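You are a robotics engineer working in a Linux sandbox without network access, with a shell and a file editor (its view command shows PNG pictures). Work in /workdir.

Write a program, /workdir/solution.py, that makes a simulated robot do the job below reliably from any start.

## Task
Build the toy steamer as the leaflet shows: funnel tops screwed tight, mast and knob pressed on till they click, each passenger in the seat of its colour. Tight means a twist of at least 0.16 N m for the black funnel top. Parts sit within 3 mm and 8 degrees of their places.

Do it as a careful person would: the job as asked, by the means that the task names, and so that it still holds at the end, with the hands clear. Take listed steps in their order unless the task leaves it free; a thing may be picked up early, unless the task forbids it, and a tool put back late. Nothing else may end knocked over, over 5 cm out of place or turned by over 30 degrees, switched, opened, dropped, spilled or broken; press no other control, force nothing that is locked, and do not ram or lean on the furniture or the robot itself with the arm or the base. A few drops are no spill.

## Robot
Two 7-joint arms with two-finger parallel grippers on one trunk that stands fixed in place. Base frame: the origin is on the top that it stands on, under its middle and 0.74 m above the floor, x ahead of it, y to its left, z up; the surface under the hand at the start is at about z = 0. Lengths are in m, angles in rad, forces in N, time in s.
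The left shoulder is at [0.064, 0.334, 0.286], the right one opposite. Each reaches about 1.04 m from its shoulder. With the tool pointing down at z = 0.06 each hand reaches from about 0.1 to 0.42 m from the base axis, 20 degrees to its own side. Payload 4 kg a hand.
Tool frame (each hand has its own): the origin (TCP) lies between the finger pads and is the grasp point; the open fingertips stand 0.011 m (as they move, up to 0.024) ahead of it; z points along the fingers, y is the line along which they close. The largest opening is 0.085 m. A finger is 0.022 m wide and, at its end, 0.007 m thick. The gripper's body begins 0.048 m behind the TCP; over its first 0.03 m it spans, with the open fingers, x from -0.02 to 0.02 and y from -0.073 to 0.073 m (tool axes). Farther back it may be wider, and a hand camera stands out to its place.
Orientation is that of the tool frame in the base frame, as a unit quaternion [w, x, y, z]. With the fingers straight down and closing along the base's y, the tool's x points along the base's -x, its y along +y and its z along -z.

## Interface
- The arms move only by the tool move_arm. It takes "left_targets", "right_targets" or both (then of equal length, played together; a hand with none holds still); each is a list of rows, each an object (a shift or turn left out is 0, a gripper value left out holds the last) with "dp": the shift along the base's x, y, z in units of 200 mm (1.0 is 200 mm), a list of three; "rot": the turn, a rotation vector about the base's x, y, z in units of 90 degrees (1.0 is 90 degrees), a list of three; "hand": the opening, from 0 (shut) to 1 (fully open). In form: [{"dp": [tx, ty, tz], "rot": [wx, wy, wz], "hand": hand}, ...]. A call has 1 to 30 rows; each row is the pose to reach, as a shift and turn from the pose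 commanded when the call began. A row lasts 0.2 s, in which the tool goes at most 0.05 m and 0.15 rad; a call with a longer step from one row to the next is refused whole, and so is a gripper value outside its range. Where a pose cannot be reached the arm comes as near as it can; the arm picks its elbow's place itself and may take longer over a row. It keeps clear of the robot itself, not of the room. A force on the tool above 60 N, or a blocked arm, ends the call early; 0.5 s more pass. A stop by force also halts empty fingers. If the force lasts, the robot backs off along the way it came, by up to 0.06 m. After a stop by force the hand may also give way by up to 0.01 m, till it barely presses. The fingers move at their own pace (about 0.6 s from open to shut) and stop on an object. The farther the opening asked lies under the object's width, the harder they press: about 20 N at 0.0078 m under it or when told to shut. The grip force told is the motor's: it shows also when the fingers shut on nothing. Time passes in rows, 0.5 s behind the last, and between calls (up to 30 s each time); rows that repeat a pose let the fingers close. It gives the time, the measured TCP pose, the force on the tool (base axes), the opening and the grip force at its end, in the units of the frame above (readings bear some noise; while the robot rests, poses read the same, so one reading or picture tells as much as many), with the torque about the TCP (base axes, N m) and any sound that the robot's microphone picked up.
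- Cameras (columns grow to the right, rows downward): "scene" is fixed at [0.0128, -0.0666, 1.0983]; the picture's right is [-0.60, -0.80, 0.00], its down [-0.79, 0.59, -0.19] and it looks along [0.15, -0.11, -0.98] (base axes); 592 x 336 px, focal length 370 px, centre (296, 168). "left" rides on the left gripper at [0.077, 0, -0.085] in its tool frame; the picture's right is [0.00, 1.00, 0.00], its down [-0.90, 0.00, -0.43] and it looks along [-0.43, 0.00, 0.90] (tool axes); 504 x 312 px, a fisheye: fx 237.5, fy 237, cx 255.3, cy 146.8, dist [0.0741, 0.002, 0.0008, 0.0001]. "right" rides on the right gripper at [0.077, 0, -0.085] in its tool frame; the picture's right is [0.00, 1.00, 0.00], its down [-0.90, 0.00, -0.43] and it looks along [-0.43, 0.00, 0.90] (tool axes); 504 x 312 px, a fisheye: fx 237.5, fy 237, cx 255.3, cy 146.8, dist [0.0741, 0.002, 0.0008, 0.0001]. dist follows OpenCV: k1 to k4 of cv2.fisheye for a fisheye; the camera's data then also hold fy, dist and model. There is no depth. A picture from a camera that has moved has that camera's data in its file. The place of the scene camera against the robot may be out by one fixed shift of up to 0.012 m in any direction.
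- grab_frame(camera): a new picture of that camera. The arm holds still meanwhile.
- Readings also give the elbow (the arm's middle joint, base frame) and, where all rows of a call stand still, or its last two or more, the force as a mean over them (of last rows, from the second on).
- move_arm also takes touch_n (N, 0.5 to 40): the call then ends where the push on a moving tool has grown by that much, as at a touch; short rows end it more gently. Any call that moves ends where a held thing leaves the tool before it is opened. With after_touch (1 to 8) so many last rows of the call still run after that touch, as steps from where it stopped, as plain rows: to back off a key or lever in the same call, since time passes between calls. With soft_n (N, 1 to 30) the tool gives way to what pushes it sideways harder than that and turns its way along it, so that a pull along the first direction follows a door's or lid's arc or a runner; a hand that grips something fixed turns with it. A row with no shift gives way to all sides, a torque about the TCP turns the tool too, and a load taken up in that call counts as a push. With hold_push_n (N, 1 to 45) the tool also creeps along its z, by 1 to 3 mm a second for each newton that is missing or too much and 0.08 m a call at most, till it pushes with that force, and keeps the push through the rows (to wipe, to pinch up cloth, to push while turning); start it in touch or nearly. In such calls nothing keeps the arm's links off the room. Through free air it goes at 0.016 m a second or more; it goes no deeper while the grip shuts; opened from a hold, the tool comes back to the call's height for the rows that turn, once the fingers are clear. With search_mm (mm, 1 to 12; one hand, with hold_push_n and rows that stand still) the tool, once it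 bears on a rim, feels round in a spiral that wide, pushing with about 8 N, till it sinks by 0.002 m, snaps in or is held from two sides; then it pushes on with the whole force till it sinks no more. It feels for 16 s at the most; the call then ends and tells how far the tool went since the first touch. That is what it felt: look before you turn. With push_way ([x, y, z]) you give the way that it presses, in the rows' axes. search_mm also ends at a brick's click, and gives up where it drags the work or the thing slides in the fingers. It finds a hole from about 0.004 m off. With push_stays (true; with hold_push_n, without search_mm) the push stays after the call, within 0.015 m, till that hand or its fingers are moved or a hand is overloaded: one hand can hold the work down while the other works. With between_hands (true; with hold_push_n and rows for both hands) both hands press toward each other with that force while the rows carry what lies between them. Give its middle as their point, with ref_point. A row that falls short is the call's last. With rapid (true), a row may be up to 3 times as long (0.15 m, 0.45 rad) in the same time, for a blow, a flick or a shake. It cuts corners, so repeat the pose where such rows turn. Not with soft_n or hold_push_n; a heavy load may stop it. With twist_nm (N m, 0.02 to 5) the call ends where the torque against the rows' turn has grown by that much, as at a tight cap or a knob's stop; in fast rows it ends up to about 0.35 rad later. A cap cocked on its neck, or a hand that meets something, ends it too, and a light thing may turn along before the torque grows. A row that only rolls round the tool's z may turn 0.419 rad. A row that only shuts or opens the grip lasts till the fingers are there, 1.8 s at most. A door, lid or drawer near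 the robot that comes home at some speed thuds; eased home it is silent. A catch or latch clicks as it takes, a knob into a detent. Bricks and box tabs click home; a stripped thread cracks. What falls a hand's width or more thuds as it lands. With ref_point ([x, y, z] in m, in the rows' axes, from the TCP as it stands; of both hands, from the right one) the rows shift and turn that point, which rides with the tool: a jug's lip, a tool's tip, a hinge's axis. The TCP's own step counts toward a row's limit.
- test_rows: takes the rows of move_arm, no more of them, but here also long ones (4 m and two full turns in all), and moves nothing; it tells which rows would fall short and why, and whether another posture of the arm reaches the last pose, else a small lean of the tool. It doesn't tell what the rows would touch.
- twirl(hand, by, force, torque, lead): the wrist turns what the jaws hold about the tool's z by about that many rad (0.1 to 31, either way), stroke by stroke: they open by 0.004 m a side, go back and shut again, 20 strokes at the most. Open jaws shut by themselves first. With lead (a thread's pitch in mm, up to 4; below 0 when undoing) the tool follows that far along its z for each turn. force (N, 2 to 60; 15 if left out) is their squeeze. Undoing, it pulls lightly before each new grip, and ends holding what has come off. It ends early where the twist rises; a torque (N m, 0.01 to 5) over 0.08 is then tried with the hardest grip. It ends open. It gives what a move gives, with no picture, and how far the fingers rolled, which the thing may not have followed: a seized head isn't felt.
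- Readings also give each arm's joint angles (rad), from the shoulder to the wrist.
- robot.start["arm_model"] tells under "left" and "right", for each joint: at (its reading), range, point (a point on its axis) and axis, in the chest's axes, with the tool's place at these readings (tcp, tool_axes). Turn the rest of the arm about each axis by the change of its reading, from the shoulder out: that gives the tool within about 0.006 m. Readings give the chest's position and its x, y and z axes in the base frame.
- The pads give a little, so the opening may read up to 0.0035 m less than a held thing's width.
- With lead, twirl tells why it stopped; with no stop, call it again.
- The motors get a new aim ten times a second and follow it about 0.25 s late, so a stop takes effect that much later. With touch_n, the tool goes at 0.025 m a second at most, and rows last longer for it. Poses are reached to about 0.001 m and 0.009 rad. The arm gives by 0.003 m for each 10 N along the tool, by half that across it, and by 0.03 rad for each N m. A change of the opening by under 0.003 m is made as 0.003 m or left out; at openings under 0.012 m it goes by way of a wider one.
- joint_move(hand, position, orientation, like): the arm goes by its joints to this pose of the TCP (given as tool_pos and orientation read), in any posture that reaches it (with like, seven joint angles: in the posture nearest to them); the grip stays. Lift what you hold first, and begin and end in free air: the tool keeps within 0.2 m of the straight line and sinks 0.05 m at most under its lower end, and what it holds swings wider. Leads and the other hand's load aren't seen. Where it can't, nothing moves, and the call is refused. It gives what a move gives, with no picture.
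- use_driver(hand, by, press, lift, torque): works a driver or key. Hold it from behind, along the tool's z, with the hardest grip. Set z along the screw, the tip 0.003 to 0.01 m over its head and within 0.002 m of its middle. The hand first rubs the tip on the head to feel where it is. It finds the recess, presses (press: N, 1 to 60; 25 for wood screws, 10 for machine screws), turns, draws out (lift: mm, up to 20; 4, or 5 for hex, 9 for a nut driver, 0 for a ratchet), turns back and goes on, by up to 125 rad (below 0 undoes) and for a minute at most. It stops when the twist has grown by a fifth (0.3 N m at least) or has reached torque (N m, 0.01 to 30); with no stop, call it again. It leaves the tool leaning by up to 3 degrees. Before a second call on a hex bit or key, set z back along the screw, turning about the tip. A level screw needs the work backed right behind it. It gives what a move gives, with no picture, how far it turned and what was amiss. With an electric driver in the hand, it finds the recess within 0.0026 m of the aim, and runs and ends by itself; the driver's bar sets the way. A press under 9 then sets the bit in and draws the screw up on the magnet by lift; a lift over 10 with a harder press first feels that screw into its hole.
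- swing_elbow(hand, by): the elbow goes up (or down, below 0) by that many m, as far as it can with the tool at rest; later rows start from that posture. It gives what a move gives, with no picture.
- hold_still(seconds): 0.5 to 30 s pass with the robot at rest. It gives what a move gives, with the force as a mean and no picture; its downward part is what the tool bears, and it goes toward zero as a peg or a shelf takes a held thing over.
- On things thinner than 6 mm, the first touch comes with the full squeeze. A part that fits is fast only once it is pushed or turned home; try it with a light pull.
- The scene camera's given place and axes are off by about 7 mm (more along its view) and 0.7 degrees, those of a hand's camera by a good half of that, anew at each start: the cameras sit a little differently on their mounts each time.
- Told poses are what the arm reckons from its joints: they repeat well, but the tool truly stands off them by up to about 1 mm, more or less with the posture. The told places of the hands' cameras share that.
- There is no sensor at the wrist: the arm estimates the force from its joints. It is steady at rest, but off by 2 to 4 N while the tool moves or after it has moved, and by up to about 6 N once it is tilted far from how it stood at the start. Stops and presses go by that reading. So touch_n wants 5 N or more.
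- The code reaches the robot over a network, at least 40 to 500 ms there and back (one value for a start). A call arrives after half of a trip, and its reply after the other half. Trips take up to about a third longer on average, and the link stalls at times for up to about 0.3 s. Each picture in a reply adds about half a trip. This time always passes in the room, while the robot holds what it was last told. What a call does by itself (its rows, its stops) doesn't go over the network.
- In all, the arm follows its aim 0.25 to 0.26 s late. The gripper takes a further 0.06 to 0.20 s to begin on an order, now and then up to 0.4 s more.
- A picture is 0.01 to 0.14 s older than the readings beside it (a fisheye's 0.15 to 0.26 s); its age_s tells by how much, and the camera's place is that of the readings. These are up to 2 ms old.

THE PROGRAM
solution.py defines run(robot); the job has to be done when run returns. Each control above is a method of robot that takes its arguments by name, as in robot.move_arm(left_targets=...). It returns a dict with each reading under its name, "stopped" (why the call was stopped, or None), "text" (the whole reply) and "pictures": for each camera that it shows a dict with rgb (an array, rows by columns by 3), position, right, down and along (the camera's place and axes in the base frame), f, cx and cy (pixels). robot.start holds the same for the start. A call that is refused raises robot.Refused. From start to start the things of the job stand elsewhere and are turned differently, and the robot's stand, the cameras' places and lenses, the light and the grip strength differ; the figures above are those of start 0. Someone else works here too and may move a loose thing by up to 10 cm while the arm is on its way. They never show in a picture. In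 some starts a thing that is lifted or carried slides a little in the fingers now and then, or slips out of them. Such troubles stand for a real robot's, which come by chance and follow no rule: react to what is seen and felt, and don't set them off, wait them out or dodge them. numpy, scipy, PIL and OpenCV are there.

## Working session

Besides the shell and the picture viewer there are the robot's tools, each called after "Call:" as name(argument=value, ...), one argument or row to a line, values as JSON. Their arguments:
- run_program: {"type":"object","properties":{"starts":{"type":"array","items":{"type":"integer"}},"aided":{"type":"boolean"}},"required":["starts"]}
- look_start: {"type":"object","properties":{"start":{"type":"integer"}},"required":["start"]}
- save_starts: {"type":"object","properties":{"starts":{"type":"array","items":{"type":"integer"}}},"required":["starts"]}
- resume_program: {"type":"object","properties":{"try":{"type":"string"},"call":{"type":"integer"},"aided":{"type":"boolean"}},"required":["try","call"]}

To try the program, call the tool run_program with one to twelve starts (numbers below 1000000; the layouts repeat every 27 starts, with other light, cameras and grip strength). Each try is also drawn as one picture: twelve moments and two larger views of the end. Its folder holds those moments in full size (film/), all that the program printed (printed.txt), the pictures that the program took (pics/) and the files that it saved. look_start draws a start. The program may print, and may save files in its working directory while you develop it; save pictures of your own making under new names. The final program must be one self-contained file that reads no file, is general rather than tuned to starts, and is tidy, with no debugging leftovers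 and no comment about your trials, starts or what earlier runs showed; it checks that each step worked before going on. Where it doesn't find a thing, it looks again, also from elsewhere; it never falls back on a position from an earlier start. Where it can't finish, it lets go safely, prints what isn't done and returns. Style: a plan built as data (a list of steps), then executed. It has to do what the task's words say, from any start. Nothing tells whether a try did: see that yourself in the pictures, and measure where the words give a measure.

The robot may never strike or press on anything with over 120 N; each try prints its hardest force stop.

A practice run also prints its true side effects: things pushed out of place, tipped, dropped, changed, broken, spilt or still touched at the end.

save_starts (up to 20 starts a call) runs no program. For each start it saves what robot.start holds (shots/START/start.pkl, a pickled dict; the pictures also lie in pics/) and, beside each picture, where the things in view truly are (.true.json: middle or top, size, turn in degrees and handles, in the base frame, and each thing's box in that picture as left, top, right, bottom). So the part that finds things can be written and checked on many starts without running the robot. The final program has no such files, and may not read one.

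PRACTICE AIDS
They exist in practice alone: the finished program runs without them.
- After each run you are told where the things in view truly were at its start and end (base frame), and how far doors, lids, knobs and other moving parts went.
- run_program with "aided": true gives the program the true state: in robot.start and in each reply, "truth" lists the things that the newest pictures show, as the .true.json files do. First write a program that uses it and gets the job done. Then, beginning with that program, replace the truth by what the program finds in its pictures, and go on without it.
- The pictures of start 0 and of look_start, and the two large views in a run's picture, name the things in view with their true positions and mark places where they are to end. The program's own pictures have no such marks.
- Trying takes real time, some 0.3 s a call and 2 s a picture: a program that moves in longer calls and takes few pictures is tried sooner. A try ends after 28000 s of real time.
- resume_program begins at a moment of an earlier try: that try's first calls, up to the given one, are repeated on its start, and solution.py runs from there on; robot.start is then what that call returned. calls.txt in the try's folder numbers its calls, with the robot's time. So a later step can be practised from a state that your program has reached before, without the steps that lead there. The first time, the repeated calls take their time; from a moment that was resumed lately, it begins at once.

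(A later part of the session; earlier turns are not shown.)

```bash
cd /workdir && cat src/d_arm.py src/e_scene.py
```

```text
# ---------------------------------------------------------------- arms

UPPER_ARM, FOREARM, HAND_LENGTH = 0.4208, 0.3143, 0.3095
JOINT_LIMITS = np.array([2.9, 2.1, 2.9, 2.51, 2.9, 1.95, 2.9])
MOST_ROWS = 30
GIVE = 0.3 * MM
RELEASE_GAP = 4 * MM


class Trouble(Exception):
    """An attempt did not go as planned."""


class Lost(Trouble):
    """A part went missing near a place."""

    def __init__(self, message, place):
        super().__init__(message)
        self.place = place


def pointing(yaw, lean=0.0):
    """The tool pointing down with its camera toward yaw, and leaning over to the camera's side by lean."""
    return turn(z=yaw) @ turn(y=lean) @ turn(x=np.pi)


def viewpoint(target, distance, yaw, lean):
    """The tool's pose at which its camera sees the target from that far, a little above the picture's middle."""
    camera = pointing(yaw, lean) @ CAMERA_MOUNT
    ray = camera[:3, :3] @ [0, -np.sin(8 * DEG), np.cos(8 * DEG)]
    return shift(*(target - distance * ray - camera[:3, 3])) @ pointing(yaw, lean)


class Arm:
    """One arm. It takes and gives poses as its own camera sees them, which is a little off its readings."""

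    def __init__(self, robot, side):
        self.robot, self.side = robot, side
        model = robot.start["arm_model"][side]
        self.shoulder = np.array(robot.start["chest position"]) + [*model["point"][0][:2], 0]
        self.senses = np.where(np.arange(7) % 2, 1, np.sign(model["axis"][0][2]))
        self.correction = np.eye(4)
        self.bias = np.zeros(3)
        self.held = None
        self.fastened = False
        self.note(robot.start)
        self.aim = self.measured

    def note(self, reply):
        w, x, y, z = reply[f"{self.side}_orientation"]
        self.measured = shift(*reply[f"{self.side}_tool_pos"])
        self.measured[:3, :3] = Rotation.from_quat([x, y, z, w]).as_matrix()
        self.opening = reply[f"{self.side}_grip_width"]
        self.joints = np.array(reply[f"{self.side}_joint angles"])
        self.fastened |= any(sound in str(reply.get("heard")) for sound in ("snap", "click"))
        return reply

    def check_grip(self):
        if self.held and self.opening < self.held.width - 7 * MM:
            name, self.held = self.held.shape.name, None
            raise Lost(f"the {name} slipped out of the fingers", self.tool[:3, 3])

    @property
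    def cloud(self):
        """Points all over the hand and what it holds, in the tool frame."""
        hand = hand_shape(self.opening).cloud
        return np.vstack([hand, moved(self.held.pose, self.held.shape.cloud)]) if self.held else hand

    @property
    def rest(self):
        """Where the hand waits, out of the other arm's way."""
        side = np.sign(self.shoulder[1])
        return shift(self.shoulder[0] + 0.23, self.shoulder[1] + 0.27 * side, 0.3) @ pointing(50 * DEG * side)

    @property
    def tool(self):
        return shift(*self.bias) @ self.aim

    def posture(self, tool):
        """The joint angles that put the tool there with the elbow up, or None."""
        wrist = tool[:3, 3] - HAND_LENGTH * tool[:3, 2] - self.shoulder
        span = norm(wrist)
        if not 0.2 < span < UPPER_ARM + FOREARM - 0.015 or norm(wrist[:2]) < 0.12:
            return None
        swing = np.arctan2(wrist[1], wrist[0])
        bend = np.arccos((span ** 2 - UPPER_ARM ** 2 - FOREARM ** 2) / (2 * UPPER_ARM * FOREARM))
        tilt = np.arccos(wrist[2] / span) - np.arcsin(FOREARM * np.sin(bend) / span)
        hand = (inverse(turn(z=swing) @ turn(y=tilt + bend)) @ tool)[:3, :3]
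        joints = np.array([swing, tilt, 0, bend, -np.arctan2(hand[1, 2], hand[0, 2]), np.arccos(hand[2, 2]),
                           wrapped(np.pi - np.arctan2(hand[2, 1], -hand[2, 0]))])
        return joints * self.senses if (np.abs(joints) < JOINT_LIMITS).all() and joints[5] > 0.1 else None

    def tool_at(self, joints):
        q = joints * self.senses
        return (shift(*self.shoulder) @ turn(z=q[0]) @ turn(y=q[1]) @ shift(z=UPPER_ARM) @ turn(z=-q[2])
                @ turn(y=q[3]) @ shift(z=FOREARM) @ turn(z=-q[4]) @ turn(y=q[5]) @ shift(z=HAND_LENGTH)
                @ turn(z=np.pi - q[6]))

    def play(self, ways, spins, opening=None, **options):
        """Plays rows of shifts and turns from the present aim, and keeps track of where the aim ends up."""
        rows = [{"dp": (way / 0.2).tolist(), "rot": (spin / (np.pi / 2)).tolist()} for way, spin in zip(ways, spins)]
        if opening is not None:
            rows[0]["hand"] = float(np.clip(opening / MAX_OPENING, 0, 1))
        reply = self.note(self.robot.move_arm(**{f"{self.side}_targets": rows}, **options))
        start, goal = self.aim, nudged(self.aim, np.r_[ways[-1], spins[-1]])
        if reply["stopped"] and not spins[-1].any():
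            line = unit(ways[-1])
            goal = shift(*line * (line @ (self.measured - start)[:3, 3])) @ start
        return reply, self.arrive(goal, 4 * MM + GIVE * options.get("touch_n", 0))

    def arrive(self, goal, tolerance):
        """Takes the goal as the aim if the tool is there, else the place where it comes to rest; tells which."""
        arrived = norm((self.measured - goal)[:3, 3]) < tolerance and norm(rotation_between(goal, self.measured)) < 0.03
        if not arrived:
            self.note(self.robot.hold_still(seconds=1.0))
        self.aim = goal if arrived else self.measured
        self.check_grip()
        return arrived

    def move(self, target, step=0.04, opening=None):
        """Goes to a pose in a straight line through free air."""
        way, spin = (target - self.tool)[:3, 3], rotation_between(self.tool, target)
        count = int(max(1, np.ceil(norm(way) / step), np.ceil(norm(spin) / 0.13)))
        if count >= MOST_ROWS:
            self.move(nudged(self.tool, np.r_[way, spin] / 2), step, opening)
            return self.move(target, step, opening)
        shares = np.r_[np.arange(1, count + 1) / count, 1][:, None]
        reply, arrived = self.play(shares * way, shares * spin, opening)
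        if reply["stopped"] or not arrived:
            raise Trouble(f"the {self.side} arm did not get there ({reply['stopped'] or 'out of reach'})")

    def rise(self, height, step=0.012):
        self.move(raised(self.tool, height), step)

    def lower(self, depth, force, step=4 * MM):
        """Goes straight down by that much, or till it touches something with that force; tells how far it got."""
        start = self.tool[2, 3]
        count = min(MOST_ROWS, max(1, int(np.ceil(depth / step))))
        self.play(np.outer(np.arange(1, count + 1) / count, -depth * UP), np.zeros((count, 3)), touch_n=force)
        return start - self.tool[2, 3]

    def feel_down(self, force):
        """Feels round on a rim for the way in."""
        still = [{"dp": [0, 0, 0]}] * 3
        self.note(self.robot.move_arm(**{f"{self.side}_targets": still}, hold_push_n=force, search_mm=3, push_way=[0, 0, -1]))
        self.aim = self.measured
        self.check_grip()

    def twirl(self, angle, torque, lead):
        """Screws in what lies between the jaws; tells whether the twist rose to the torque. The jaws end open."""
        reply = self.note(self.robot.twirl(hand=self.side, by=angle, force=20, torque=torque, lead=lead / MM))
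        self.aim, self.held = self.measured, None
        dbg("twirl", reply["stopped"], reply.get("fingers rolled"), reply.get("strokes"), self.tool[:3, 3] * 1000, reply[f"{self.side}_wrist_torque"])  #DBG
        return "twist" in str(reply["stopped"])

    def swing(self, target, joints, splits=2):
        """Goes to a pose by the joints and ends near these angles; a way too wide for one go is split."""
        goal = shift(*-self.bias) @ target
        x, y, z, w = Rotation.from_matrix(goal[:3, :3]).as_quat().tolist()
        try:
            reply = self.note(self.robot.joint_move(hand=self.side, position=goal[:3, 3].tolist(),
                                                    orientation=[w, x, y, z], like=joints.tolist()))
        except self.robot.Refused as refusal:
            if not splits:
                raise Trouble(f"the {self.side} arm refused to go there ({refusal})")
            halfway = (self.joints + joints) / 2
            self.swing(self.tool_at(halfway), halfway, splits - 1)
            return self.swing(target, joints, splits - 1)
        if not self.arrive(goal, 6 * MM) or reply["stopped"]:
            raise Trouble(f"the {self.side} arm did not get there ({reply['stopped']})")

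    def set_opening(self, opening):
        self.play(np.zeros((1, 3)), np.zeros((1, 3)), opening)

    def release(self):
        width, self.held = self.held.width, None
        self.set_opening(width + 2 * RELEASE_GAP)

    def look(self, settle=True):
        if settle:
            self.note(self.robot.hold_still(seconds=0.5))
            self.check_grip()
        picture = self.robot.grab_frame(camera=self.side)["pictures"][self.side]
        view = View(picture, self.opening, self.correction, self.held)
        self.bias = (view.tool - self.measured)[:3, 3]
        return view


# ---------------------------------------------------------------- what stands on the table

ROOM = 12 * MM
STRAY_REACH = 0.13


class Obstacles:
    """Things with all the space under them, so that what is clear of them can also rise straight up."""

    def __init__(self, things):
        self.planes, boxes = [], []
        for thing in things:
            for solid in (solid for solid in thing.shape.solids if not solid.flat):
                normals, corners = solid.normals @ thing.pose[:3, :3].T, moved(thing.pose, solid.corners)
                planes = np.c_[normals, -solid.offsets - normals @ thing.position][normals[:, 2] > -0.05]
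                self.planes.append(planes * (1 + 4 * planes[:, 2:3] ** 8))
                boxes.append([corners.min(0) - ROOM, corners.max(0) + ROOM])
        self.low, self.high = np.array(boxes).swapaxes(0, 1)

    def room(self, points):
        """How much room the points have, up to ROOM. A gap above a level face counts five times."""
        points = points[points[:, 2].argsort()]
        least = min(ROOM, 5 * points[0, 2])
        about = (self.low[:, :2] < points[:, :2].max(0)).all(1) & (self.high > points.min(0)).all(1)
        for body in np.flatnonzero(about):
            near = points[:points[:, 2].searchsorted(self.high[body, 2])]
            near = near[((near[:, :2] > self.low[body, :2]) & (near[:, :2] < self.high[body, :2])).all(1)]
            if len(near):
                least = min(least, (near @ self.planes[body][:, :3].T + self.planes[body][:, 3]).max(1).min())
        return least


def around(point, reach):
    return point[0] - reach, point[0] + reach, point[1] - reach, point[1] + reach


def rests(shape):
    """The ways in which a part can rest on a level floor, with its middle over the origin."""
    ways = [np.eye(4), turn(y=np.pi / 2)] + [turn(x=np.pi / 2)] * bool(shape.period) + [turn(y=np.pi)] * (not shape.reversible)
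    return [shift(*-moved(way, shape.middle)[:2], -moved(way, shape.corners)[:, 2].min()) @ way for way in ways]


def overlap(one, other):
    """Whether two things claim the same space."""
    if norm(one.middle - other.middle) > sum(thing.shape.radius + thing.shape.height / 2 for thing in (one, other)):
        return False
    return any(solid.holds(moved(inverse(outer.pose) @ inner.pose, inner.shape.cloud), -3 * MM).any()
               for outer, inner in permutations((one, other)) for solid in outer.shape.solids)


class Scene:
    """What is known of the things on the table."""

    def __init__(self, shoulders, parts):
        self.fixtures = [Thing(POLE, np.eye(4))] + [Thing(SHOULDER, shift(*shoulder[:2])) for shoulder in shoulders]
        self.parts = parts
        self.hull = None
        self.trays, self.loose, self.mounted = [], [], []

    @property
    def things(self):
        return self.fixtures + ([self.hull] if self.hull else []) + self.mounted + self.loose

    @property
    def missing(self):
        missing = list(self.parts)
        for thing in self.loose + self.mounted:
            missing.remove(thing.shape)
        return missing

    def put_hull(self, pose):
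        """Takes a new pose for the hull, with all that is mounted on it."""
        for part in self.mounted:
            part.pose = pose @ inverse(self.hull.pose) @ part.pose
        self.hull = Thing(HULL, pose)

    def neighbours(self, thing):
        """The loose things that may be in the fingers' way to a thing, the nearest first."""
        gaps = {other: norm(moved(other.pose, other.shape.cloud) - thing.middle).min() for other in self.loose}
        return [other for other in sorted(gaps, key=gaps.get) if other is not thing and gaps[other] < thing.shape.radius + 0.04]

    def obstacles(self, without=None):
        trays = [Thing(TRAY_BODY, tray.pose) for tray in self.trays]
        return Obstacles([thing for thing in self.things + trays if thing is not without])

    def sight(self, view, shape, itself=None, in_hand=False):
        return Sight(view, shape, [thing for thing in self.things if thing is not itself], in_hand)

    def floor(self, point):
        in_tray = any(TRAY_BODY.solids[0].holds(moved(inverse(tray.pose), [*point[:2], MM])) for tray in self.trays)
        return TRAY_FLOOR * MM if in_tray else 0.0

    def settled(self, thing, view):
        """The thing's pose, moved along the line of sight till it rests on the table or in its tray."""
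        ray = thing.middle - view.camera[:3, 3]
        drop = self.floor(thing.middle) - moved(thing.pose, thing.shape.corners)[:, 2].min()
        return shift(*ray * drop / ray[2]) @ thing.pose

    def find_trays(self, view, area):
        for match in search(self.sight(view, TRAY), headings(TRAY, np.eye(4)), area, 2)[::-1]:
            if match.score > 1.1:
                self.trays = [tray for tray in self.trays if norm(tray.position - match.thing.position) > 0.2]
                self.trays.append(match.thing)

    def find_leaflet(self, view):
        x, y, _ = self.hull.position
        facing_the_robot = [turn(z=yaw) for yaw in np.arange(-12, 13, 3) * DEG]
        found = search(Sight(view, LEAFLET), facing_the_robot, (x + 0.12, x + 0.5, y - 0.25, y + 0.25))
        self.fixtures += [match.thing for match in found[:1]]
        return bool(found)

    def candidates(self, views, shape, attitudes, view, area, itself=None):
        """Places in the area where the view suggests the shape, judged by all the views."""
        sights = [self.sight(other, shape, itself) for other in views]
        attitudes = [raised(attitude, TRAY_FLOOR * MM) for attitude in attitudes]
        for match in search(self.sight(view, shape, itself), attitudes, area, self.parts.count(shape) + 1):
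            pose = self.settled(match.thing, view)
            yield fit(sights, pose, resting(shape, pose, lift=8 * MM if shape.radius > 0.05 else 0), (4, 3, 2, 1.5, 1.5))

    def fits_in(self, match, itself=None):
        clear = not any(overlap(match.thing, other) for other in self.things if other is not itself)
        return match.good and match.score > 1.0 and clear

    def recognise(self, views, areas, rests=lambda shape: [np.eye(4)]):
        """Takes in those of the missing parts that rest on the table or a tray in the views; each covers an area."""
        known = len(self.loose)
        self.take_in(views, [match for shape in dict.fromkeys(self.missing) for view, area in zip(views, areas)
                             for rest in rests(shape)
                             for match in self.candidates(views, shape, headings(shape, rest), view, area)])
        if self.missing and len(self.loose) > known:
            self.recognise(views, areas, rests)

    def recognise_tumbled(self, views, area):
        """Takes in those of the missing parts that lie on other things or lean against them."""
        for shape in dict.fromkeys(self.missing):
            sights = [self.sight(view, shape) for view in views]
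            alike = [thing for thing in self.loose + self.mounted if set(thing.shape.skin[2]) & set(shape.skin[2])]
            found = search_tumbled(sights, area, alike + self.fixtures) + search_tumbled(sights[::-1], area, alike + self.fixtures)
            self.take_in(views, [match for match in found if match.score > 1.2 and self.supported(match.thing)])

    def supported(self, thing):
        """Whether a thing touches the table or something else, and does not reach into the table."""
        points = moved(thing.pose, thing.shape.cloud)
        return points[:, 2].min() > -3 * MM and self.obstacles().room(points - 5 * MM * UP) < 3 * MM

    def take_in(self, views, matches):
        for match in sorted(matches, key=lambda match: -match.score):
            thing = match.thing
            if thing.shape in self.missing and self.fits_in(match):
                match = judge([self.sight(view, thing.shape) for view in views], thing.pose)
                dbg("seen", thing.shape.name, thing.middle * 1000, np.arccos(thing.pose[2, 2].clip(-1, 1)) / DEG, match, self.fits_in(match))  #DBG
                if self.fits_in(match):
                    self.loose.append(thing)

    def follow(self, view, thing):
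        """Corrects a loose thing's pose by a view, also where it has been moved; tells whether it shows."""
        shape, sight = thing.shape, self.sight(view, thing.shape, thing)
        match = track(sight, thing.pose)
        if not (match.good and match.score > 1.1):
            rest = raised(placed(thing.pose, 0), -moved(placed(thing.pose, 0), shape.corners)[:, 2].min())
            found = self.candidates([view], shape, headings(shape, rest), view, around(thing.position, STRAY_REACH), thing)
            match = max([match, *(other for other in found if self.fits_in(other, thing))], key=lambda one: one.score)
            dbg("follow", shape.name, (match.thing.position - thing.position) * 1000, match)  #DBG
        if match.good:
            thing.pose = match.thing.pose
        return match.good

    def follow_others(self, view, target):
        """Brings the loose things around a target up to date, as far as the view shows them."""
        for thing in self.loose:
            near = thing is not target and norm((thing.position - target.position)[:2]) < 1.5 * STRAY_REACH
            if near and self.sight(view, thing.shape, thing).contour(thing.pose)[-1] > 0.7:
                self.follow(view, thing)

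    def follow_hull(self, view, play=None):
        """Corrects the hull's pose by a view, by about that play if that will do; tells whether it shows."""
        sight, pose = self.sight(view, HULL, self.hull), self.hull.pose
        matches = [fit([sight], pose, resting(HULL, pose, play), (5, 3, 2, 1.5, 1.5))] if play else []
        if not any(match.good and match.on_edges > 0.65 for match in matches):
            matches.append(track(sight, pose))
        if not any(match.good and match.on_edges > 0.6 for match in matches):
            matches += search(Sight(view, HULL), headings(HULL, np.eye(4)), around(pose[:3, 3], STRAY_REACH))
        match = max(matches, key=lambda one: one.score)
        dbg("hull", (match.thing.position - self.hull.position) * 1000, (heading(match.thing.pose) - heading(pose)) / DEG, match)  #DBG
        if match.good:
            self.put_hull(match.thing.pose)
        return match.good

    def free_spots(self, shape, rest, near):
        """For spots on the bare table with room around them, the nearest first: the poses of a part that rests there so."""
        obstacles, sides = self.obstacles(), [thing.position[1] for thing in [self.hull, *self.trays]]
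        along_hull = turn(z=heading(self.hull.pose)) @ rest
        ways = [along_hull] if rest[2, 2] > 0.9 else headings(shape, rest)
        cloud = thinned(np.vstack([moved(raised(way, 3 * MM), shape.cloud) for way in ways]), 4 * MM)
        spots, given = product(np.arange(0.12, 0.48, 0.02), np.arange(min(sides) - 0.08, max(sides) + 0.08, 0.02)), []
        for spot in sorted(map(np.array, spots), key=lambda spot: norm(spot - near[:2])):
            if (all(norm(spot - old) > 0.07 for old in given)
                    and all(obstacles.room(cloud + [*spot, 0] + aside) >= ROOM for aside in square(0.012, 0.012))):
                given.append(spot)
                yield [shift(*spot) @ way for way in ways]
```

```bash
cd /workdir && cat src/f_grips.py src/h_plan.py devtail.py devdrop.py
```

```text
# ---------------------------------------------------------------- choosing grips

LEANS = np.array([0, 5, -5, 10, -10, 20, -20, 30, -30, 40, -40, 50, -50]) * DEG
FINGER_GAPS = (12 * MM, 5 * MM)


@dataclass
class Grip:
    """How an arm takes a thing, which may count as spun about its axis, and where that hold lets it put it."""
    arm: Arm
    spin: np.ndarray
    hold: np.ndarray
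    opening: float
    goal: np.ndarray
    cost: float


def pinch(shape, point, yaw, lean):
    """The tool's pose in a part's frame when the pads close on it to both sides of a point."""
    return shift(*point) @ pointing(yaw, lean) @ shift(z=PAD_DEPTH - fingertip(Thing(shape, turn(z=-yaw)).width))


def hold_on(shape, lean, level, yaw=0.0, aside=0.0):
    """A hold on an upright part, with the fingertips at a level."""
    return pinch(shape, (aside, 0, level + PAD_DEPTH * np.cos(lean) + PAD_HALF_WIDTH * abs(np.sin(lean))), yaw, lean)


def closing_ways(shape):
    """The yaws at which the fingers can close on a part: across it, and lengthwise if it is short."""
    return [0.0, np.pi / 2] if shape.period and shape.radius < 35 * MM else [0.0]


def spare_holds(shape, level):
    """Holds that get a part out of a tight spot, though they may not do for mounting it."""
    asides = (0, 0.03, -0.03) if shape.radius > 50 * MM else (0,)
    return [hold_on(shape, lean, height, yaw, aside) for height in (level, max(level, shape.height - 10 * MM))
            for yaw in closing_ways(shape) for aside in asides for lean in LEANS[[0, 3, 4, 7, 8]]]


def tilting_holds(shape):
    """Holds from all round a part, some of which let it be given a quarter turn."""
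    return [pinch(shape, shape.middle + moved(turn(z=yaw), (aside * MM, 0, up * MM)), yaw, lean * DEG)
            for yaw, lean, aside, up in product(closing_ways(shape), np.arange(-180, 180, 22.5), (0, 6, -6), (0, 6, -6))]


def symmetries(shape):
    return [turn(z=angle) for angle in np.arange(0, 2 * np.pi - 0.01, shape.period or 15 * DEG)]


def strain(arm, tool, opening, obstacles, shunned=(), least_room=2.5 * MM):
    """How awkward and how cramped a pose of the tool is; inf where the arm can't go there and straight up."""
    if tool[2, 2] > -0.5:
        return np.inf
    postures = [arm.posture(raised(tool, height)) for height in (0, 0.5 * (0.26 - tool[2, 3]), 0.26 - tool[2, 3])]
    if any(posture is None for posture in postures):
        return np.inf
    room = obstacles.room(moved(tool, hand_shape(opening).cloud))
    if room < least_room:
        return np.inf
    near_limits = (ramp(np.abs(postures), JOINT_LIMITS - 0.15, JOINT_LIMITS) ** 2).sum(1).max()
    failed = sum(norm(rotation_between(tool, old)) < 25 * DEG and norm((tool - old)[:3, 3]) < 0.05 for old in shunned)
    return (6 * (1 - room / ROOM) ** 2 + (np.arccos(np.clip(-tool[2, 2], -1, 1)) / (30 * DEG)) ** 2
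            + 0.05 * postures[0][6] ** 2 + np.ptp(postures, axis=0)[4] ** 2 + near_limits + failed)


def blocked(tool, point, obstacles):
    """Whether something stands between the hand's camera and a point."""
    return obstacles.room(np.linspace(point, moved(tool, CAMERA_MOUNT[:3, 3]), 30)) < 5 * MM


def best_grip(arm, thing, holds, goals, hover, scene, shunned):
    """The easiest of these holds by which the arm can take the thing and put it at one of the goals, or None.

    The camera should see the thing while it hovers over the goal.
    """
    shape, before, after = thing.shape, scene.obstacles(), scene.obstacles(without=thing)
    spins, best = symmetries(shape), None
    for hold in holds:
        width = Thing(shape, inverse(hold)).width
        takes = [(strain(arm, thing.pose @ spin @ hold, opening, before, shunned), spin, opening)
                 for spin in spins for opening in (min(MAX_OPENING, width + 2 * gap) for gap in FINGER_GAPS)]
        if min(cost for cost, _, _ in takes) >= (best.cost if best else np.inf):
            continue
        puts = [(strain(arm, goal @ hold, width + 2 * RELEASE_GAP, after, shunned)
                 + 2 * blocked(raised(goal @ hold, hover), goal[:3, 3] + (shape.height + hover) * UP, after), goal)
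                for goal in (goal @ spin for goal in goals for spin in spins)]
        for (take, spin, opening), (put, goal) in product(takes, puts):
            turned_round = shape.period and goal[:3, 0] @ (thing.pose @ spin)[:3, 0] < -0.5
            cost = take + put + 4 * turned_round
            if cost < (best.cost if best else np.inf):
                best = Grip(arm, spin, hold, opening, goal, cost)
    return best


# ---------------------------------------------------------------- the plan

ATTEMPTS = 10


@dataclass(eq=False)
class Step:
    """Mount a part at a place on the hull (mm toward the bow and to port), with its foot at a level (mm).

    It goes onto a peg or into a seat that ends at the entry level, and may be screwed tight or pressed till it clicks.
    """
    part: Shape
    place: tuple
    level: float
    entry: float
    finish: str = ""

    @property
    def seat(self):
        return shift(*np.array([*self.place, self.level]) * MM)

    @property
    def travel(self):
        return (self.entry - self.level) * MM


def leaflet_plan(seats):
    midships, mast = (-18, 0), (125, 0)
    return [*(Step(BOAT, (-18, side), DECK_LEVEL, 47) for side in (44, -44)),
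            Step(SALOON, midships, DECK_LEVEL, 138),
            Step(DECK, midships, 70, 138),
            Step(CABIN, (-104, 0), DECK_LEVEL, 50),
            Step(WHEELHOUSE, (68, 0), DECK_LEVEL, 50),
            *(Step(FUNNEL, post, 78, 138) for post in POSTS),
            *(Step(BAND, post, 112, 138) for post in POSTS),
            *(Step(TOP, post, 124, 138, "screw") for post in POSTS),
            Step(BUOY, (-150, 0), DECK_LEVEL, 62),
            Step(MAST, mast, DECK_LEVEL, 50, "click"),
            Step(BASKET, mast, 112, 157),
            Step(KNOB, mast, 149.7, 157, "click"),
            *(Step(PASSENGERS[colour], place, DECK_LEVEL, 47) for colour, place in seats.items())]


def persist(builder, work, *arguments):
    """Tries a piece of work a few times, with the hands emptied in between; tells whether it got done."""
    builder.shunned.clear()
    last = None
    for attempt in range(ATTEMPTS + 1):
        try:
            if last:
                builder.recover(last)
            if attempt < ATTEMPTS:
                work(*arguments)
                return True
        except Trouble as trouble:
            last = trouble
            print(f"Trouble: {trouble}.")
            dbg("TROUBLE", trouble)  #DBG
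    return False


def run(robot):
    builder = Builder(robot, [step.part for step in leaflet_plan(SEATS)])
    ready = persist(builder, builder.survey)
    plan = leaflet_plan(builder.seats or SEATS)
    while ready and plan:
        dbg("=====", plan[0].part.name, plan[0].place)  #DBG
        if not persist(builder, builder.mount, plan[0]):
            break
        plan.pop(0)
    for arm in builder.arms:
        persist(builder, builder.park, arm)
    print("Not mounted: " + ", ".join(step.part.name for step in plan) if plan else "The steamer is built.")


class _Recorder:
    def __init__(self, robot):
        self._robot, self.start, self.Refused = robot, robot.start, robot.Refused
        self.log = [("start", {}, robot.start)]

    def __getattr__(self, name):
        def call(**kwargs):
            try:
                reply = getattr(self._robot, name)(**kwargs)
            except self.Refused as refusal:
                self.log.append((name, kwargs, str(refusal)))
                dbg("REFUSED", name, str(refusal)[:300])
                raise
            self.log.append((name, kwargs, {**reply, "pictures": {k: {a: b for a, b in p.items() if a != "rgb"}
                                                                  for k, p in reply.get("pictures", {}).items()}}))
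            if reply.get("heard") or reply.get("stopped"):
                dbg("  >>", name, reply.get("heard"), str(reply.get("stopped"))[:110])
            return reply
        return call


_LINES = []


def dbg(*items):
    def text(x):
        if isinstance(x, Match):
            return f"[{x.shown:.2f} e{x.on_edges:.2f} c{x.in_colour:.2f}]"
        return f"{x:.2f}" if isinstance(x, (float, np.floating)) else str(x)
    _LINES.append(f"{len(REC.log) - 1:4d} " + " ".join(map(text, items)))


_plain_run = run


def run(robot):
    import pickle, time, traceback
    global REC
    REC = _Recorder(robot)
    np.set_printoptions(precision=2, suppress=True, linewidth=200)
    began = time.time(), time.process_time()
    try:
        _plain_run(REC)
    except Exception:
        traceback.print_exc(limit=-3, file=__import__("sys").stdout)
    finally:
        pickle.dump(REC.log, open("log.pkl", "wb"))
        open("dbg.txt", "w").write("\n".join(_LINES) + "\n")
        print(f"{len(REC.log)} calls, {time.time() - began[0]:.0f} s, cpu {time.process_time() - began[1]:.0f} s")


import builtins as _builtins
_SAID = []


def print(*items):
    text = " ".join(map(str, items))
    if text.startswith("Trouble"):
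        _SAID.append(text)
        if _SAID.count(text) > 1:
            return
    _builtins.print(text[:110])


# ---- dev only: drop parts on purpose
import os as _os
_RNG = np.random.default_rng(int.from_bytes(_os.urandom(4), "little"))
_DROPPED = {}
_DROP_P = float("@P@")
_ONLY = "@ONLY@".split(",")
ATTEMPTS = 5
LOOKOUTS_ALL = LOOKOUTS
_plain_insert = Builder.insert


def _insert(self, arm, seat, entry, short):
    key = (arm.held.shape.name, round(seat[0, 3], 2), round(seat[1, 3], 2))
    if key not in _DROPPED:
        _DROPPED[key] = _RNG.random() < _DROP_P and any(word in key[0] for word in _ONLY)
        if _DROPPED[key]:
            goal = raised(self.scene.hull.pose @ seat @ inverse(arm.held.pose), entry + 0.05)
            share = _RNG.choice([0.0, _RNG.uniform(0.1, 0.9), _RNG.uniform(0.1, 0.9), _RNG.uniform(0.85, 1.0)])
            lean = _RNG.choice([0, 0, _RNG.uniform(10, 45), -_RNG.uniform(10, 35)]) * DEG
            start = raised(arm.tool, _RNG.uniform(0.02, 0.08))
            pose = nudged(start, np.r_[(goal - start)[:3, 3], rotation_between(start, goal)] * share) @ turn(y=lean)
            obstacles = self.scene.obstacles()
            for _ in range(30):
                if obstacles.room(moved(raised(pose, -0.02), arm.cloud)) >= ROOM:
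                    break
                pose = raised(pose, 0.01)
            if arm.posture(pose) is not None:
                self.travel(arm, pose)
                dbg("DROP", key[0], "share", share, "lean", lean / DEG, (arm.tool @ arm.held.pose)[:3, 3] * 1000)
                arm.set_opening(arm.held.width + 6 * MM)
                arm.set_opening(0)
    return _plain_insert(self, arm, seat, entry, short)


Builder.insert = _insert
_plain_hunt = Builder.hunt


def _hunt(self, near):
    global LOOKOUTS
    LOOKOUTS = sorted(LOOKOUTS_ALL, key=lambda spot: norm(spot - near))[:3] if self.placed else LOOKOUTS_ALL
    _plain_hunt(self, near)
    LOOKOUTS = LOOKOUTS_ALL


Builder.hunt = _hunt


def _plain_run(robot):
    builder = Builder(robot, [step.part for step in leaflet_plan(SEATS)])
    persist(builder, builder.survey)
    failed = []
    for step in leaflet_plan(builder.seats):
        if any(step.level > old.level and norm(np.subtract(step.place, old.place)) < 35 for old in failed):
            continue
        dbg("=====", step.part.name, step.place)
        if not persist(builder, builder.mount, step):
            failed.append(step)
            dbg("FAILED", step.part.name)
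            if step.part in builder.scene.missing:
                builder.scene.parts.remove(step.part)
    _builtins.print("failed:", [step.part.name for step in failed])


def print(*items):
    pass
```

```bash
cd /workdir && cat src/g_builder.py
```

```text
# ---------------------------------------------------------------- the work

LOOKOUTS = [np.array([x, y, 0]) for x in (0.35, 0.1) for y in (0, -0.28, 0.25, -0.55)]
CALIBRATION_VIEWS = [(0.40, 0, -20), (0.29, -90, -10), (0.29, 180, 10), (0.29, 0, 25), (0.29, 90, -10), (0.24, 0, 0)]
ABOVE_ALL_PARTS = 0.17
HOVER = 5 * MM
SEAT_TOLERANCE = 2.5 * MM
TOUCH = 6
THREAD_PITCH, THREAD_LENGTH = 3 * MM, 8.2 * MM
TIGHT = 0.3
CLICK_TRAVEL, CLICK_FORCES = 2.5 * MM, (25, 33, 40)


class Builder:
    """Finds the parts and mounts them, with one arm at work and the other at rest."""

    def __init__(self, robot, parts):
        self.arms = [Arm(robot, side) for side in ("left", "right")]
        self.scene = Scene([arm.shoulder for arm in self.arms], parts)
        self.seats = None
        self.shunned = []
        self.placed = {}

    # ---- moving

    def nearest_arms(self, point):
        middle = self.scene.hull.position[1] if self.scene.hull else -np.inf
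        return self.arms if point[1] > middle else self.arms[::-1]

    def cross(self, arm, target):
        """Takes the hand to a pose: straight up, across as low as is safe, and straight down."""
        obstacles, cloud = self.scene.obstacles(), arm.cloud

        def clear(first, last):
            if first is None or last is None:
                return False
            count = 2 + int(np.abs(last - first) @ [0.5, 0.5, 0.3, 0.3, 0.2, 0.3, 0.1] / 0.02)
            return all(obstacles.room(moved(raised(arm.tool_at(joints), -0.02), cloud)) > 0.6 * ROOM
                       for joints in np.linspace(first, last, count))

        lowest = min(arm.tool[2, 3], target[2, 3])
        for height in np.arange(max(lowest, ABOVE_ALL_PARTS if self.scene.missing and not arm.held else 0), 0.42, 0.02):
            start, goal = (raised(pose, max(0, height - pose[2, 3])) for pose in (arm.tool, target))
            lifted = start[2, 3] > arm.tool[2, 3] + MM
            if lifted and clear(arm.posture(start), arm.posture(goal)):
                arm.move(start, 0.025)
            if start[2, 3] < arm.tool[2, 3] + MM and clear(arm.joints, arm.posture(goal)):
                dbg("cross", arm.side, height, goal[:3, 3])  #DBG
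                arm.swing(goal, arm.posture(goal))
                if goal[2, 3] > target[2, 3] + MM:
                    arm.move(target, 0.025)
                return
        raise Trouble(f"the {arm.side} arm has no free way there")

    def park(self, arm):
        if norm((arm.tool - arm.rest)[:3, 3]) > 0.01:
            self.cross(arm, arm.rest)

    def other(self, arm):
        return self.arms[arm is self.arms[0]]

    def travel(self, arm, target):
        self.park(self.other(arm))
        self.cross(arm, target)

    # ---- looking

    def watch(self, arm, target, distance, yaw, lean=-10 * DEG):
        """A view of the target, from as near to that side and lean as the arm can get."""
        if not arm.held and arm.opening < MAX_OPENING - 5 * MM:
            self.withdraw(arm)
            arm.set_opening(MAX_OPENING)
        obstacles = self.scene.obstacles()
        changes = product(np.arange(-180, 180, 20) * DEG, np.arange(-20, 51, 10) * DEG)
        for aside, over in sorted(changes, key=lambda change: abs(change[0]) + 2 * abs(change[1])):
            tool = viewpoint(target, distance, yaw + aside, lean + over)
            if (tool[2, 3] > ABOVE_ALL_PARTS and arm.posture(tool) is not None
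                    and obstacles.room(moved(raised(tool, -0.02), arm.cloud)) >= ROOM):
                self.travel(arm, tool)
                return arm.look()
        raise Trouble(f"the {arm.side} arm cannot look there")

    def withdraw(self, arm):
        if arm.tool[2, 3] < ABOVE_ALL_PARTS + 0.05:
            arm.rise(ABOVE_ALL_PARTS + 0.05 - arm.tool[2, 3], 0.02)

    def find_hull(self, arm):
        known = [self.scene.hull.position] if self.scene.hull else []
        for spot, yaw in product(known + LOOKOUTS[:3], (0, 90 * DEG)):
            view = self.watch(arm, spot, 0.4, yaw)
            for match in search(Sight(view, HULL), headings(HULL, np.eye(4)), around(spot, 0.25))[:1]:
                return self.scene.put_hull(match.thing.pose)
        raise Trouble("the hull is nowhere to be seen")

    def calibrate(self, arm):
        """Learns how the arm's camera sits, from views of the bare hull; gives those views."""
        centre = self.scene.hull.position + DECK_LEVEL * MM * UP
        views = [self.watch(arm, centre, distance, yaw * DEG, lean * DEG) for distance, yaw, lean in CALIBRATION_VIEWS]
        correction, pose = calibrate(views, self.scene.hull.pose)
        for view in views:
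            view.camera = view.told @ correction
        marks = [judge([Sight(view, HULL)], pose).on_edges for view in views]
        dbg("calibrated", arm.side, correction[:3, 3] * 1000, rotation_between(np.eye(4), correction) * 1000, pose[:2, 3] * 1000, heading(pose) / DEG, np.array(marks))  #DBG
        if min(marks) < 0.6:
            raise Trouble("the views of the hull disagree")
        arm.correction = correction
        self.scene.put_hull(pose)
        return views

    def views_of(self, spot):
        """Two views of a spot from different sides."""
        arm = self.nearest_arms(spot)[0]
        views = [self.watch(arm, spot, 0.36, 0), self.watch(arm, spot, 0.32, -60 * DEG * np.sign(arm.shoulder[1]))]
        self.scene.find_trays(views[0], around(spot, 0.15))
        return views

    def survey(self):
        """Finds the hull, the leaflet, the trays and the parts, and calibrates both cameras."""
        scene = self.scene
        self.find_hull(self.arms[0])
        views, areas = [], []
        for arm in self.arms:
            of_hull = self.calibrate(arm)
            if not any(thing.shape is LEAFLET for thing in scene.fixtures):
                any(scene.find_leaflet(view) for view in of_hull)
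            if len(scene.trays) < 2:
                scene.find_trays(of_hull[0], around(scene.hull.position, 0.45))
            for spot in [tray.position for tray in scene.trays if self.nearest_arms(tray.position)[0] is arm]:
                views += self.views_of(spot)
                areas += [around(spot, 0.2)] * 2
        self.seats = seat_colours(of_hull, scene.hull.pose)
        dbg("survey", self.seats, [t.position * 1000 for t in scene.trays + scene.fixtures[3:]])  #DBG
        scene.recognise(views, areas)
        self.hunt(scene.hull.position)

    def hunt(self, near):
        """Looks for the missing parts, first around a point and then all over the table."""
        scene = self.scene
        twins = [thing.position for thing in scene.loose if thing.shape in scene.missing]
        for spot in [near * [1, 1, 0]] + sorted(LOOKOUTS, key=lambda spot: norm(spot - [*twins, near][0])):
            if not scene.missing:
                return
            dbg("hunt", spot, [shape.name for shape in scene.missing])  #DBG
            with suppress(Trouble):
                views = self.views_of(spot)
                scene.recognise(views, [around(spot, 0.22)] * 2, rests)
                scene.recognise_tumbled(views, around(spot, 0.15))

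    # ---- taking and mounting

    def grip_level(self, thing):
        return max(thing.shape.grip_level, self.scene.floor(thing.position) + 2 * MM - thing.position[2])

    def choose_grip(self, thing, holds, goals, hover=HOVER):
        for arm in self.nearest_arms(thing.position):
            grip = best_grip(arm, thing, holds, goals, hover, self.scene, self.shunned)
            if grip:
                for pose in (thing.pose @ grip.spin, grip.goal):  #DBG
                    t = pose @ grip.hold; dbg("grip", arm.side, t[:3, 3] * 1000, "yaw", heading(t) / DEG, "lean", np.arcsin(-t[2, 0]) / DEG, "open", grip.opening * 1000, "cost", grip.cost)  #DBG
                return grip
        return None

    def take(self, thing, grip):
        """Picks a thing up, after two looks at it on the way down."""
        arm, scene, shape = grip.arm, self.scene, thing.shape
        top = moved(thing.pose, shape.corners)[:, 2].max()
        tips = moved(thing.pose @ grip.spin @ grip.hold, hand_shape(grip.opening).corners)[:, 2].min()
        low = top - tips + 15 * MM

        def tool(height):
            return raised(thing.pose @ grip.spin @ grip.hold, height)

        self.travel(arm, tool(low + 0.07))
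        arm.set_opening(grip.opening)
        for height in (low + 0.07, low):
            view, expected = arm.look(), thing.middle
            if not scene.follow(view, thing):
                scene.loose.remove(thing)
                raise Lost(f"the {shape.name} was not where it had been", expected)
            dbg("look", shape.name, (thing.middle - expected) * 1000, judge([scene.sight(view, shape, thing)], thing.pose))  #DBG
            scene.follow_others(view, thing)
            if norm(thing.middle - expected) > 10 * MM or np.isinf(strain(arm, tool(0), grip.opening, scene.obstacles(), (), MM)):
                raise Trouble(f"the {shape.name} or a thing beside it has been moved")
            arm.move(tool(height), 0.02)
            if height > low:
                arm.move(tool(low), 0.02)
        if arm.lower(low, TOUCH + 2) < low - 2 * MM:
            self.shunned.append(tool(0))
            raise Trouble(f"the fingers met something on their way to the {shape.name}")
        arm.set_opening(0)
        dbg("shut", arm.opening * 1000, (arm.measured - arm.aim)[:3, 3] * 1000)  #DBG
        held = Thing(shape, inverse(grip.hold))
        if not -5.5 * MM < arm.opening - held.width < 3 * MM:
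            arm.set_opening(grip.opening)
            raise Trouble(f"the fingers did not close on the {shape.name}")
        scene.loose.remove(thing)
        arm.held = held
        self.check_hold(arm, arm.look(settle=False), lifted=False)
        arm.rise(0.03, 0.01)

    def check_hold(self, arm, view, lifted=True):
        """Corrects by a view how the part sits between the fingers."""
        arm.held.pose = fit_in_hand(self.scene.sight(view, arm.held.shape, in_hand=True), arm.held, lifted)

    def line_up(self, arm, seat, height, play=None):
        """Looks at the hull and at the part in the hand, and brings the part to that height over its seat.

        Tells how far over the seat the part has to be let go, so that the fingers keep clear.
        """
        scene, view, before = self.scene, arm.look(), self.scene.hull
        if not scene.follow_hull(view, play) or norm(scene.hull.position - before.position) > 10 * MM:
            self.withdraw(arm)
            self.find_hull(self.other(arm))
            raise Trouble("the hull has been moved")
        self.check_hold(arm, view)
        tool, obstacles = scene.hull.pose @ seat @ inverse(arm.held.pose), scene.obstacles()
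        dbg("line up", (raised(tool, height) - arm.tool)[:3, 3] * 1000, rotation_between(arm.tool, tool) / DEG, (arm.measured - arm.aim)[:3, 3] * 1000)  #DBG
        for spare in np.arange(5) * MM:
            if np.isfinite(strain(arm, raised(tool, spare), arm.opening, obstacles, (), 0)):
                arm.move(raised(tool, height), 0.01)
                return spare
        raise Trouble(f"the {arm.held.shape.name} cannot be mounted as it is held")

    def insert(self, arm, seat, entry, short):
        """Lowers the part onto the peg that ends entry above its seat, till it is that short of the seat."""
        def gap():
            return (arm.tool @ arm.held.pose)[2, 3] - seat[2, 3]

        self.travel(arm, raised(self.scene.hull.pose @ seat @ inverse(arm.held.pose), entry + 0.05))
        self.line_up(arm, seat, entry + 0.05)
        arm.lower(0.05 - HOVER, TOUCH)
        height = entry + HOVER
        for attempt in range(4):
            end = max(short, self.line_up(arm, seat, height, 0.4 * MM))
            arm.lower(gap() - end + SEAT_TOLERANCE, TOUCH)
            dbg("lowered", gap() * 1000, (arm.measured - arm.aim)[:3, 3] * 1000)  #DBG
            if attempt and gap() > end + SEAT_TOLERANCE:
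                arm.feel_down(TOUCH + 2)
                dbg("felt", gap() * 1000)  #DBG
            if gap() < end + SEAT_TOLERANCE:
                return
            arm.rise(HOVER)
            height = gap()
        arm.rise(max(HOVER, entry + 0.02 - gap()))
        raise Trouble(f"the {arm.held.shape.name} did not go on")

    def screw_tight(self, arm, part, height):
        """Runs a top that stands so high over its seat down its thread, and tightens it."""
        hold, tight = hold_on(part.shape, 0, part.shape.grip_level), False
        if arm.held and norm(arm.held.pose[:2, 3]) > 1.2 * MM:
            arm.release()
        for angle in (max(2 * np.pi * height / THREAD_PITCH - 3, 2 * np.pi), 2 * np.pi, 2 * np.pi, 2 * np.pi):
            if not arm.held:
                arm.move(placed(arm.tool, moved(raised(part.pose, height), hold[:3, 3])), 0.012)
            before, tight, height = tight, arm.twirl(angle, TIGHT, THREAD_PITCH), 2 * MM
            if before and tight:
                break
        arm.fastened = True

    def press(self, arm, part, height, force):
        """Presses on a part that stands so high over its seat; the fingertips straddle a post that runs through it."""
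        opening = 14 * MM if part.shape.reversible or part.shape is BASKET else 0
        arm.set_opening(opening)
        above = part.position + (height + part.shape.height + 0.015) * UP
        arm.move(placed(arm.tool, above - fingertip(opening) * arm.tool[:3, 2]), 0.02)
        arm.lower(0.015 + height + 1.3 * force * GIVE, force, MM)
        arm.fastened |= force >= CLICK_FORCES[-1]

    def standing(self, part, view):
        """How far above its seat a mounted part shows, or None if it does not show there."""
        self.scene.follow_hull(view, 0.4 * MM)
        sight = self.scene.sight(view, part.shape, part)
        pose, _ = sight.slide(part.pose, np.outer(np.arange(-2, 20), MM * UP))
        match = fit([sight], pose, resting(part.shape, pose, 0.1 * MM, 5 * MM))
        dbg("standing", (match.thing.pose - part.pose)[:3, 3] * 1000, match)  #DBG
        return (match.thing.pose - part.pose)[2, 3] if match.good else None

    def mount(self, step):
        """Does one step of the plan and checks it."""
        if step not in self.placed:
            self.put_on(step)
        self.confirm(step)

    def fetch(self, step):
        """Picks up a part for the step, in a hold by which it can be mounted; gives that grip."""
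        scene, shape = self.scene, step.part
        if shape in scene.missing:
            self.hunt(scene.hull.position)
        for _ in range(5):
            choices = [thing for thing in scene.loose if thing.shape is shape]
            if not choices:
                raise Trouble(f"the {shape.name} is nowhere to be seen")
            thing = min(choices, key=lambda thing: norm(thing.position - scene.hull.position))
            holds = [hold_on(shape, lean, self.grip_level(thing)) for lean in (LEANS[:1] if step.finish == "screw" else LEANS)]
            grip = thing.upright and self.choose_grip(thing, holds, [scene.hull.pose @ step.seat], step.travel + HOVER)
            if grip:
                self.take(thing, grip)
                return grip
            if not any(self.rearrange(other) for other in [thing, *scene.neighbours(thing)]):
                break
        raise Trouble(f"there is no way to take the {shape.name} to its place")

    def put_on(self, step):
        scene, grip = self.scene, self.fetch(step)
        arm, seat = grip.arm, inverse(scene.hull.pose) @ grip.goal
        arm.fastened = False
        try:
            self.insert(arm, seat, step.travel, {"screw": THREAD_LENGTH, "click": CLICK_TRAVEL}.get(step.finish, 0))
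            if step.finish == "click" and not arm.fastened:
                arm.lower(10 * MM, CLICK_FORCES[0], MM)
                dbg("pushed", arm.fastened)  #DBG
        except Lost as lost:
            far = norm((lost.place - grip.goal[:3, 3])[:2]) > 0.03
            if far or self.inspect(arm, Thing(step.part, scene.hull.pose @ seat)) is None:
                raise
        part = Thing(step.part, scene.hull.pose @ seat)
        scene.mounted.append(part)
        self.placed[step] = part, grip
        if arm.held and step.finish == "screw":
            self.screw_tight(arm, part, THREAD_LENGTH)
        elif arm.held:
            arm.release()

    def inspect(self, arm, part):
        """How far over its seat a part stands, by a look from above and, if it seems amiss, from two more sides."""
        tips = moved(arm.tool, hand_shape(arm.opening).corners)[:, 2].min()
        arm.rise(max(MM, part.position[2] + part.shape.height + 0.025 - tips))
        heights = [self.standing(part, arm.look())]
        for aside in (60, -120):
            if heights[-1] is None or heights[-1] > SEAT_TOLERANCE:
                heights.append(self.standing(part, self.watch(arm, part.middle, 0.27, heading(arm.tool) + aside * DEG)))
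        return min((height for height in heights if height is not None), default=None)

    def confirm(self, step):
        """Makes sure that a part just let go sits on its seat and is fastened if it should be; helps it home if not."""
        part, grip = self.placed[step]
        arm, forces = grip.arm, list(CLICK_FORCES if step.finish else [2 * TOUCH])
        while (height := self.inspect(arm, part)) is not None:
            if height <= SEAT_TOLERANCE and (arm.fastened or not step.finish):
                return
            if not forces:
                break
            force = forces.pop(0)
            self.travel(arm, raised(part.pose @ grip.hold, height + part.shape.height + 0.025))
            if step.finish == "screw":
                self.screw_tight(arm, part, height)
            else:
                self.press(arm, part, height, force)
        if height is None:
            return self.trace(step)
        if not step.finish:
            self.scene.mounted.remove(self.placed.pop(step)[0])
            self.scene.loose.append(Thing(part.shape, raised(part.pose, height)))
        raise Trouble(f"the {part.shape.name} stands too high")

    def trace(self, step):
        """Looks for a part that went home by feel but does not show there. It stays mounted unless it lies elsewhere."""
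        scene, (part, _) = self.scene, self.placed[step]
        scene.mounted.remove(part)
        self.hunt(part.position)
        scene.loose = [thing for thing in scene.loose if norm(thing.middle - part.middle) > SEAT_TOLERANCE]
        if part.shape not in scene.missing:
            del self.placed[step]
            raise Trouble(f"the {part.shape.name} did not stay on")
        scene.mounted.append(part)

    def rearrange(self, thing):
        """Puts a thing where both arms reach it, and nearer to upright if it is not; tells whether there was a way."""
        shape = thing.shape
        between_arms = np.array([0.42, self.scene.hull.position[1] / 2, 0])
        holds = spare_holds(shape, self.grip_level(thing)) + ([] if thing.upright else tilting_holds(shape))
        upright, *others = rests(shape)
        for rest in [upright] + ([] if thing.upright else others[:1 + bool(shape.period)][::-1]):
            for goals in islice(self.scene.free_spots(shape, rest, between_arms), 3):
                grip = self.choose_grip(thing, holds, goals)
                if grip:
                    self.take(thing, grip)
                    self.set_down(grip.arm, grip.goal)
                    return True
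        return False

    def recover(self, trouble):
        """Leaves both hands empty and clear of the table, and looks for a part that got lost."""
        for arm in self.arms:
            if arm.held:
                self.withdraw(arm)
                self.put_down(arm)
            self.withdraw(arm)
        if isinstance(trouble, Lost):
            self.hunt(trouble.place)

    def put_down(self, arm):
        """Puts the part in the hand on the nearest free spot, upright if the hold allows."""
        scene, held, obstacles = self.scene, arm.held, self.scene.obstacles()
        for rest in rests(held.shape):
            for goals in scene.free_spots(held.shape, rest, arm.tool[:3, 3]):
                goals = [goal @ spin for goal in goals for spin in symmetries(held.shape)]
                strains = [strain(arm, raised(goal @ inverse(held.pose), 8 * MM), held.width + 2 * RELEASE_GAP, obstacles)
                           for goal in goals]
                if np.isfinite(min(strains)):
                    return self.set_down(arm, goals[np.argmin(strains)])
        arm.lower(arm.tool[2, 3], TOUCH, 0.01)
        arm.release()
        raise Lost(f"there was no free spot for the {held.shape.name}", arm.tool[:3, 3])

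    def set_down(self, arm, goal):
        self.travel(arm, raised(goal @ inverse(arm.held.pose), 0.04))
        self.check_hold(arm, arm.look())
        arm.move(raised(goal @ inverse(arm.held.pose), 0.03), 0.02)
        arm.lower(0.03 + 4 * MM, TOUCH)
        thing = Thing(arm.held.shape, goal)
        arm.release()
        self.scene.loose.append(thing)
        arm.rise(thing.shape.height + 0.02)
```

```bash
cd /workdir && cat lg.py drops.py; ls runs | tail -20; grep -n "out of reach" runs/018_start*/dbg.txt | head -30
```

```text
# usage: lg.py run first last [side]
import pickle,sys,numpy as np
np.set_printoptions(precision=1,suppress=True,linewidth=200)
log=pickle.load(open(f'/workdir/runs/{sys.argv[1]}/log.pkl','rb'));h=sys.argv[4] if len(sys.argv)>4 else 'right'
for i in range(int(sys.argv[2]),int(sys.argv[3])+1):
    n,a,r=log[i]
    if not isinstance(r,dict) or h+'_tool_pos' not in r: print(i,n,r if isinstance(r,str) else '');continue
    rows=a.get(h+'_targets');d=np.array(rows[-1]['dp'])*200 if rows else ''
    print(i,n,d,{k:v for k,v in a.items() if k in('touch_n','by')},np.array(r[h+'_tool_pos'])*1000,'F',np.array(r[h+'_ft_force']),'w%.1f'%(r[h+'_grip_width']*1000),r.get('heard'),str(r['stopped'])[:int(sys.argv[5]) if len(sys.argv)>5 else 20])
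import pickle,sys,re,numpy as np
for run in sys.argv[1:]:
    log=pickle.load(open(f'/workdir/runs/{run}/log.pkl','rb'));L=open(f'/workdir/runs/{run}/dbg.txt').read().split('\n');print('--',run)
    secs=[];
    for l in L:
        if '=====' in l: secs.append([])
        if secs and l: secs[-1].append(l)
    for s in secs:
        name=s[0].split('===== ')[1].split(' (')[0];d=[l for l in s if ' DROP ' in l];failed=any('FAILED' in l for l in s)
        if not d and not failed: continue
        tr=[l.split('TROUBLE ')[1].replace('the '+name,'~').replace('the ','')[:26] for l in s if 'TROUBLE' in l]
        tr=[t for i,t in enumerate(tr) if (i==0 or t!=tr[i-1]) and 'slipped' not in t]
        land=seen=''
        if d:
            i=int(d[0].split()[0]);p=np.array(re.search(r'\[(.*)\]',d[0])[1].split(),float)/1000
            for j in range(i+4,min(len(log),i+40)):
                if log[j][0]=='grab_frame':
                    c=[x for x in log[j][2].get('truth',[]) if name.split()[-1] in x['name'].split()[-1] and (name.split()[-1]!='passenger' or name.split()[0] in x['name'])]
                    if c: x=min(c,key=lambda x:np.hypot(*(np.array(x['centre'])-p)[:2]));land=f"{[round(1000*v) for v in x['centre']]} t{x['tilt']}";break
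            sn=[l for l in s if ' seen '+name in l and 'True' in l and int(l.split()[0])>i]
            if sn: m=re.search(r'(\d+) seen .*?\[(.*?)\] ([\d.]+) (\[.*\])',sn[0]);seen=f"+{int(m[1])-i} {np.array(m[2].split(),float).round().astype(int).tolist()} t{float(m[3]):.0f} {m[4][6:-1]}"
            land=f'@{i} z{p[2]*1000:.0f} '+land
        print('XX' if failed else 'ok',name[:9],land.replace(', ',','),'|',seen.replace(', ',','),'|',';'.join(tr)[:70])
015_start3
015_start8
016_start1
016_start25
016_start3
016_start8
017_start1
017_start11
017_start14
017_start20
017_start25
017_start3
017_start5
017_start8
018_start0
018_start11
018_start2
018_start4
018_start5
018_start6
runs/018_start11/dbg.txt:144: 177 TROUBLE the left arm did not get there (out of reach)
runs/018_start11/dbg.txt:170: 218 TROUBLE the left arm did not get there (out of reach)
runs/018_start11/dbg.txt:171: 220 TROUBLE the left arm did not get there (out of reach)
runs/018_start11/dbg.txt:197: 260 TROUBLE the left arm did not get there (out of reach)
runs/018_start11/dbg.txt:277: 395 TROUBLE the left arm did not get there (out of reach)
runs/018_start11/dbg.txt:303: 435 TROUBLE the left arm did not get there (out of reach)
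runs/018_start11/dbg.txt:375: 538 TROUBLE the right arm did not get there (out of reach)
runs/018_start2/dbg.txt:375: 598 TROUBLE the right arm did not get there (out of reach)
runs/018_start2/dbg.txt:425: 665 TROUBLE the right arm did not get there (out of reach)
runs/018_start2/dbg.txt:476: 739 TROUBLE the right arm did not get there (out of reach)
runs/018_start4/dbg.txt:96: 126 TROUBLE the left arm did not get there (out of reach)
runs/018_start4/dbg.txt:128: 173 TROUBLE the left arm did not get there (out of reach)
runs/018_start5/dbg.txt:87: 109 TROUBLE the left arm did not get there (out of reach)
runs/018_start5/dbg.txt:240: 341 TROUBLE the left arm did not get there (out of reach)
runs/018_start5/dbg.txt:266: 382 TROUBLE the left arm did not get there (out of reach)
runs/018_start5/dbg.txt:292: 423 TROUBLE the left arm did not get there (out of reach)
runs/018_start5/dbg.txt:318: 464 TROUBLE the left arm did not get there (out of reach)
runs/018_start5/dbg.txt:464: 702 TROUBLE the left arm did not get there (out of reach)
runs/018_start5/dbg.txt:472: 718 TROUBLE the left arm did not get there (out of reach)
runs/018_start5/dbg.txt:547: 846 TROUBLE the left arm did not get there (out of reach)
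```

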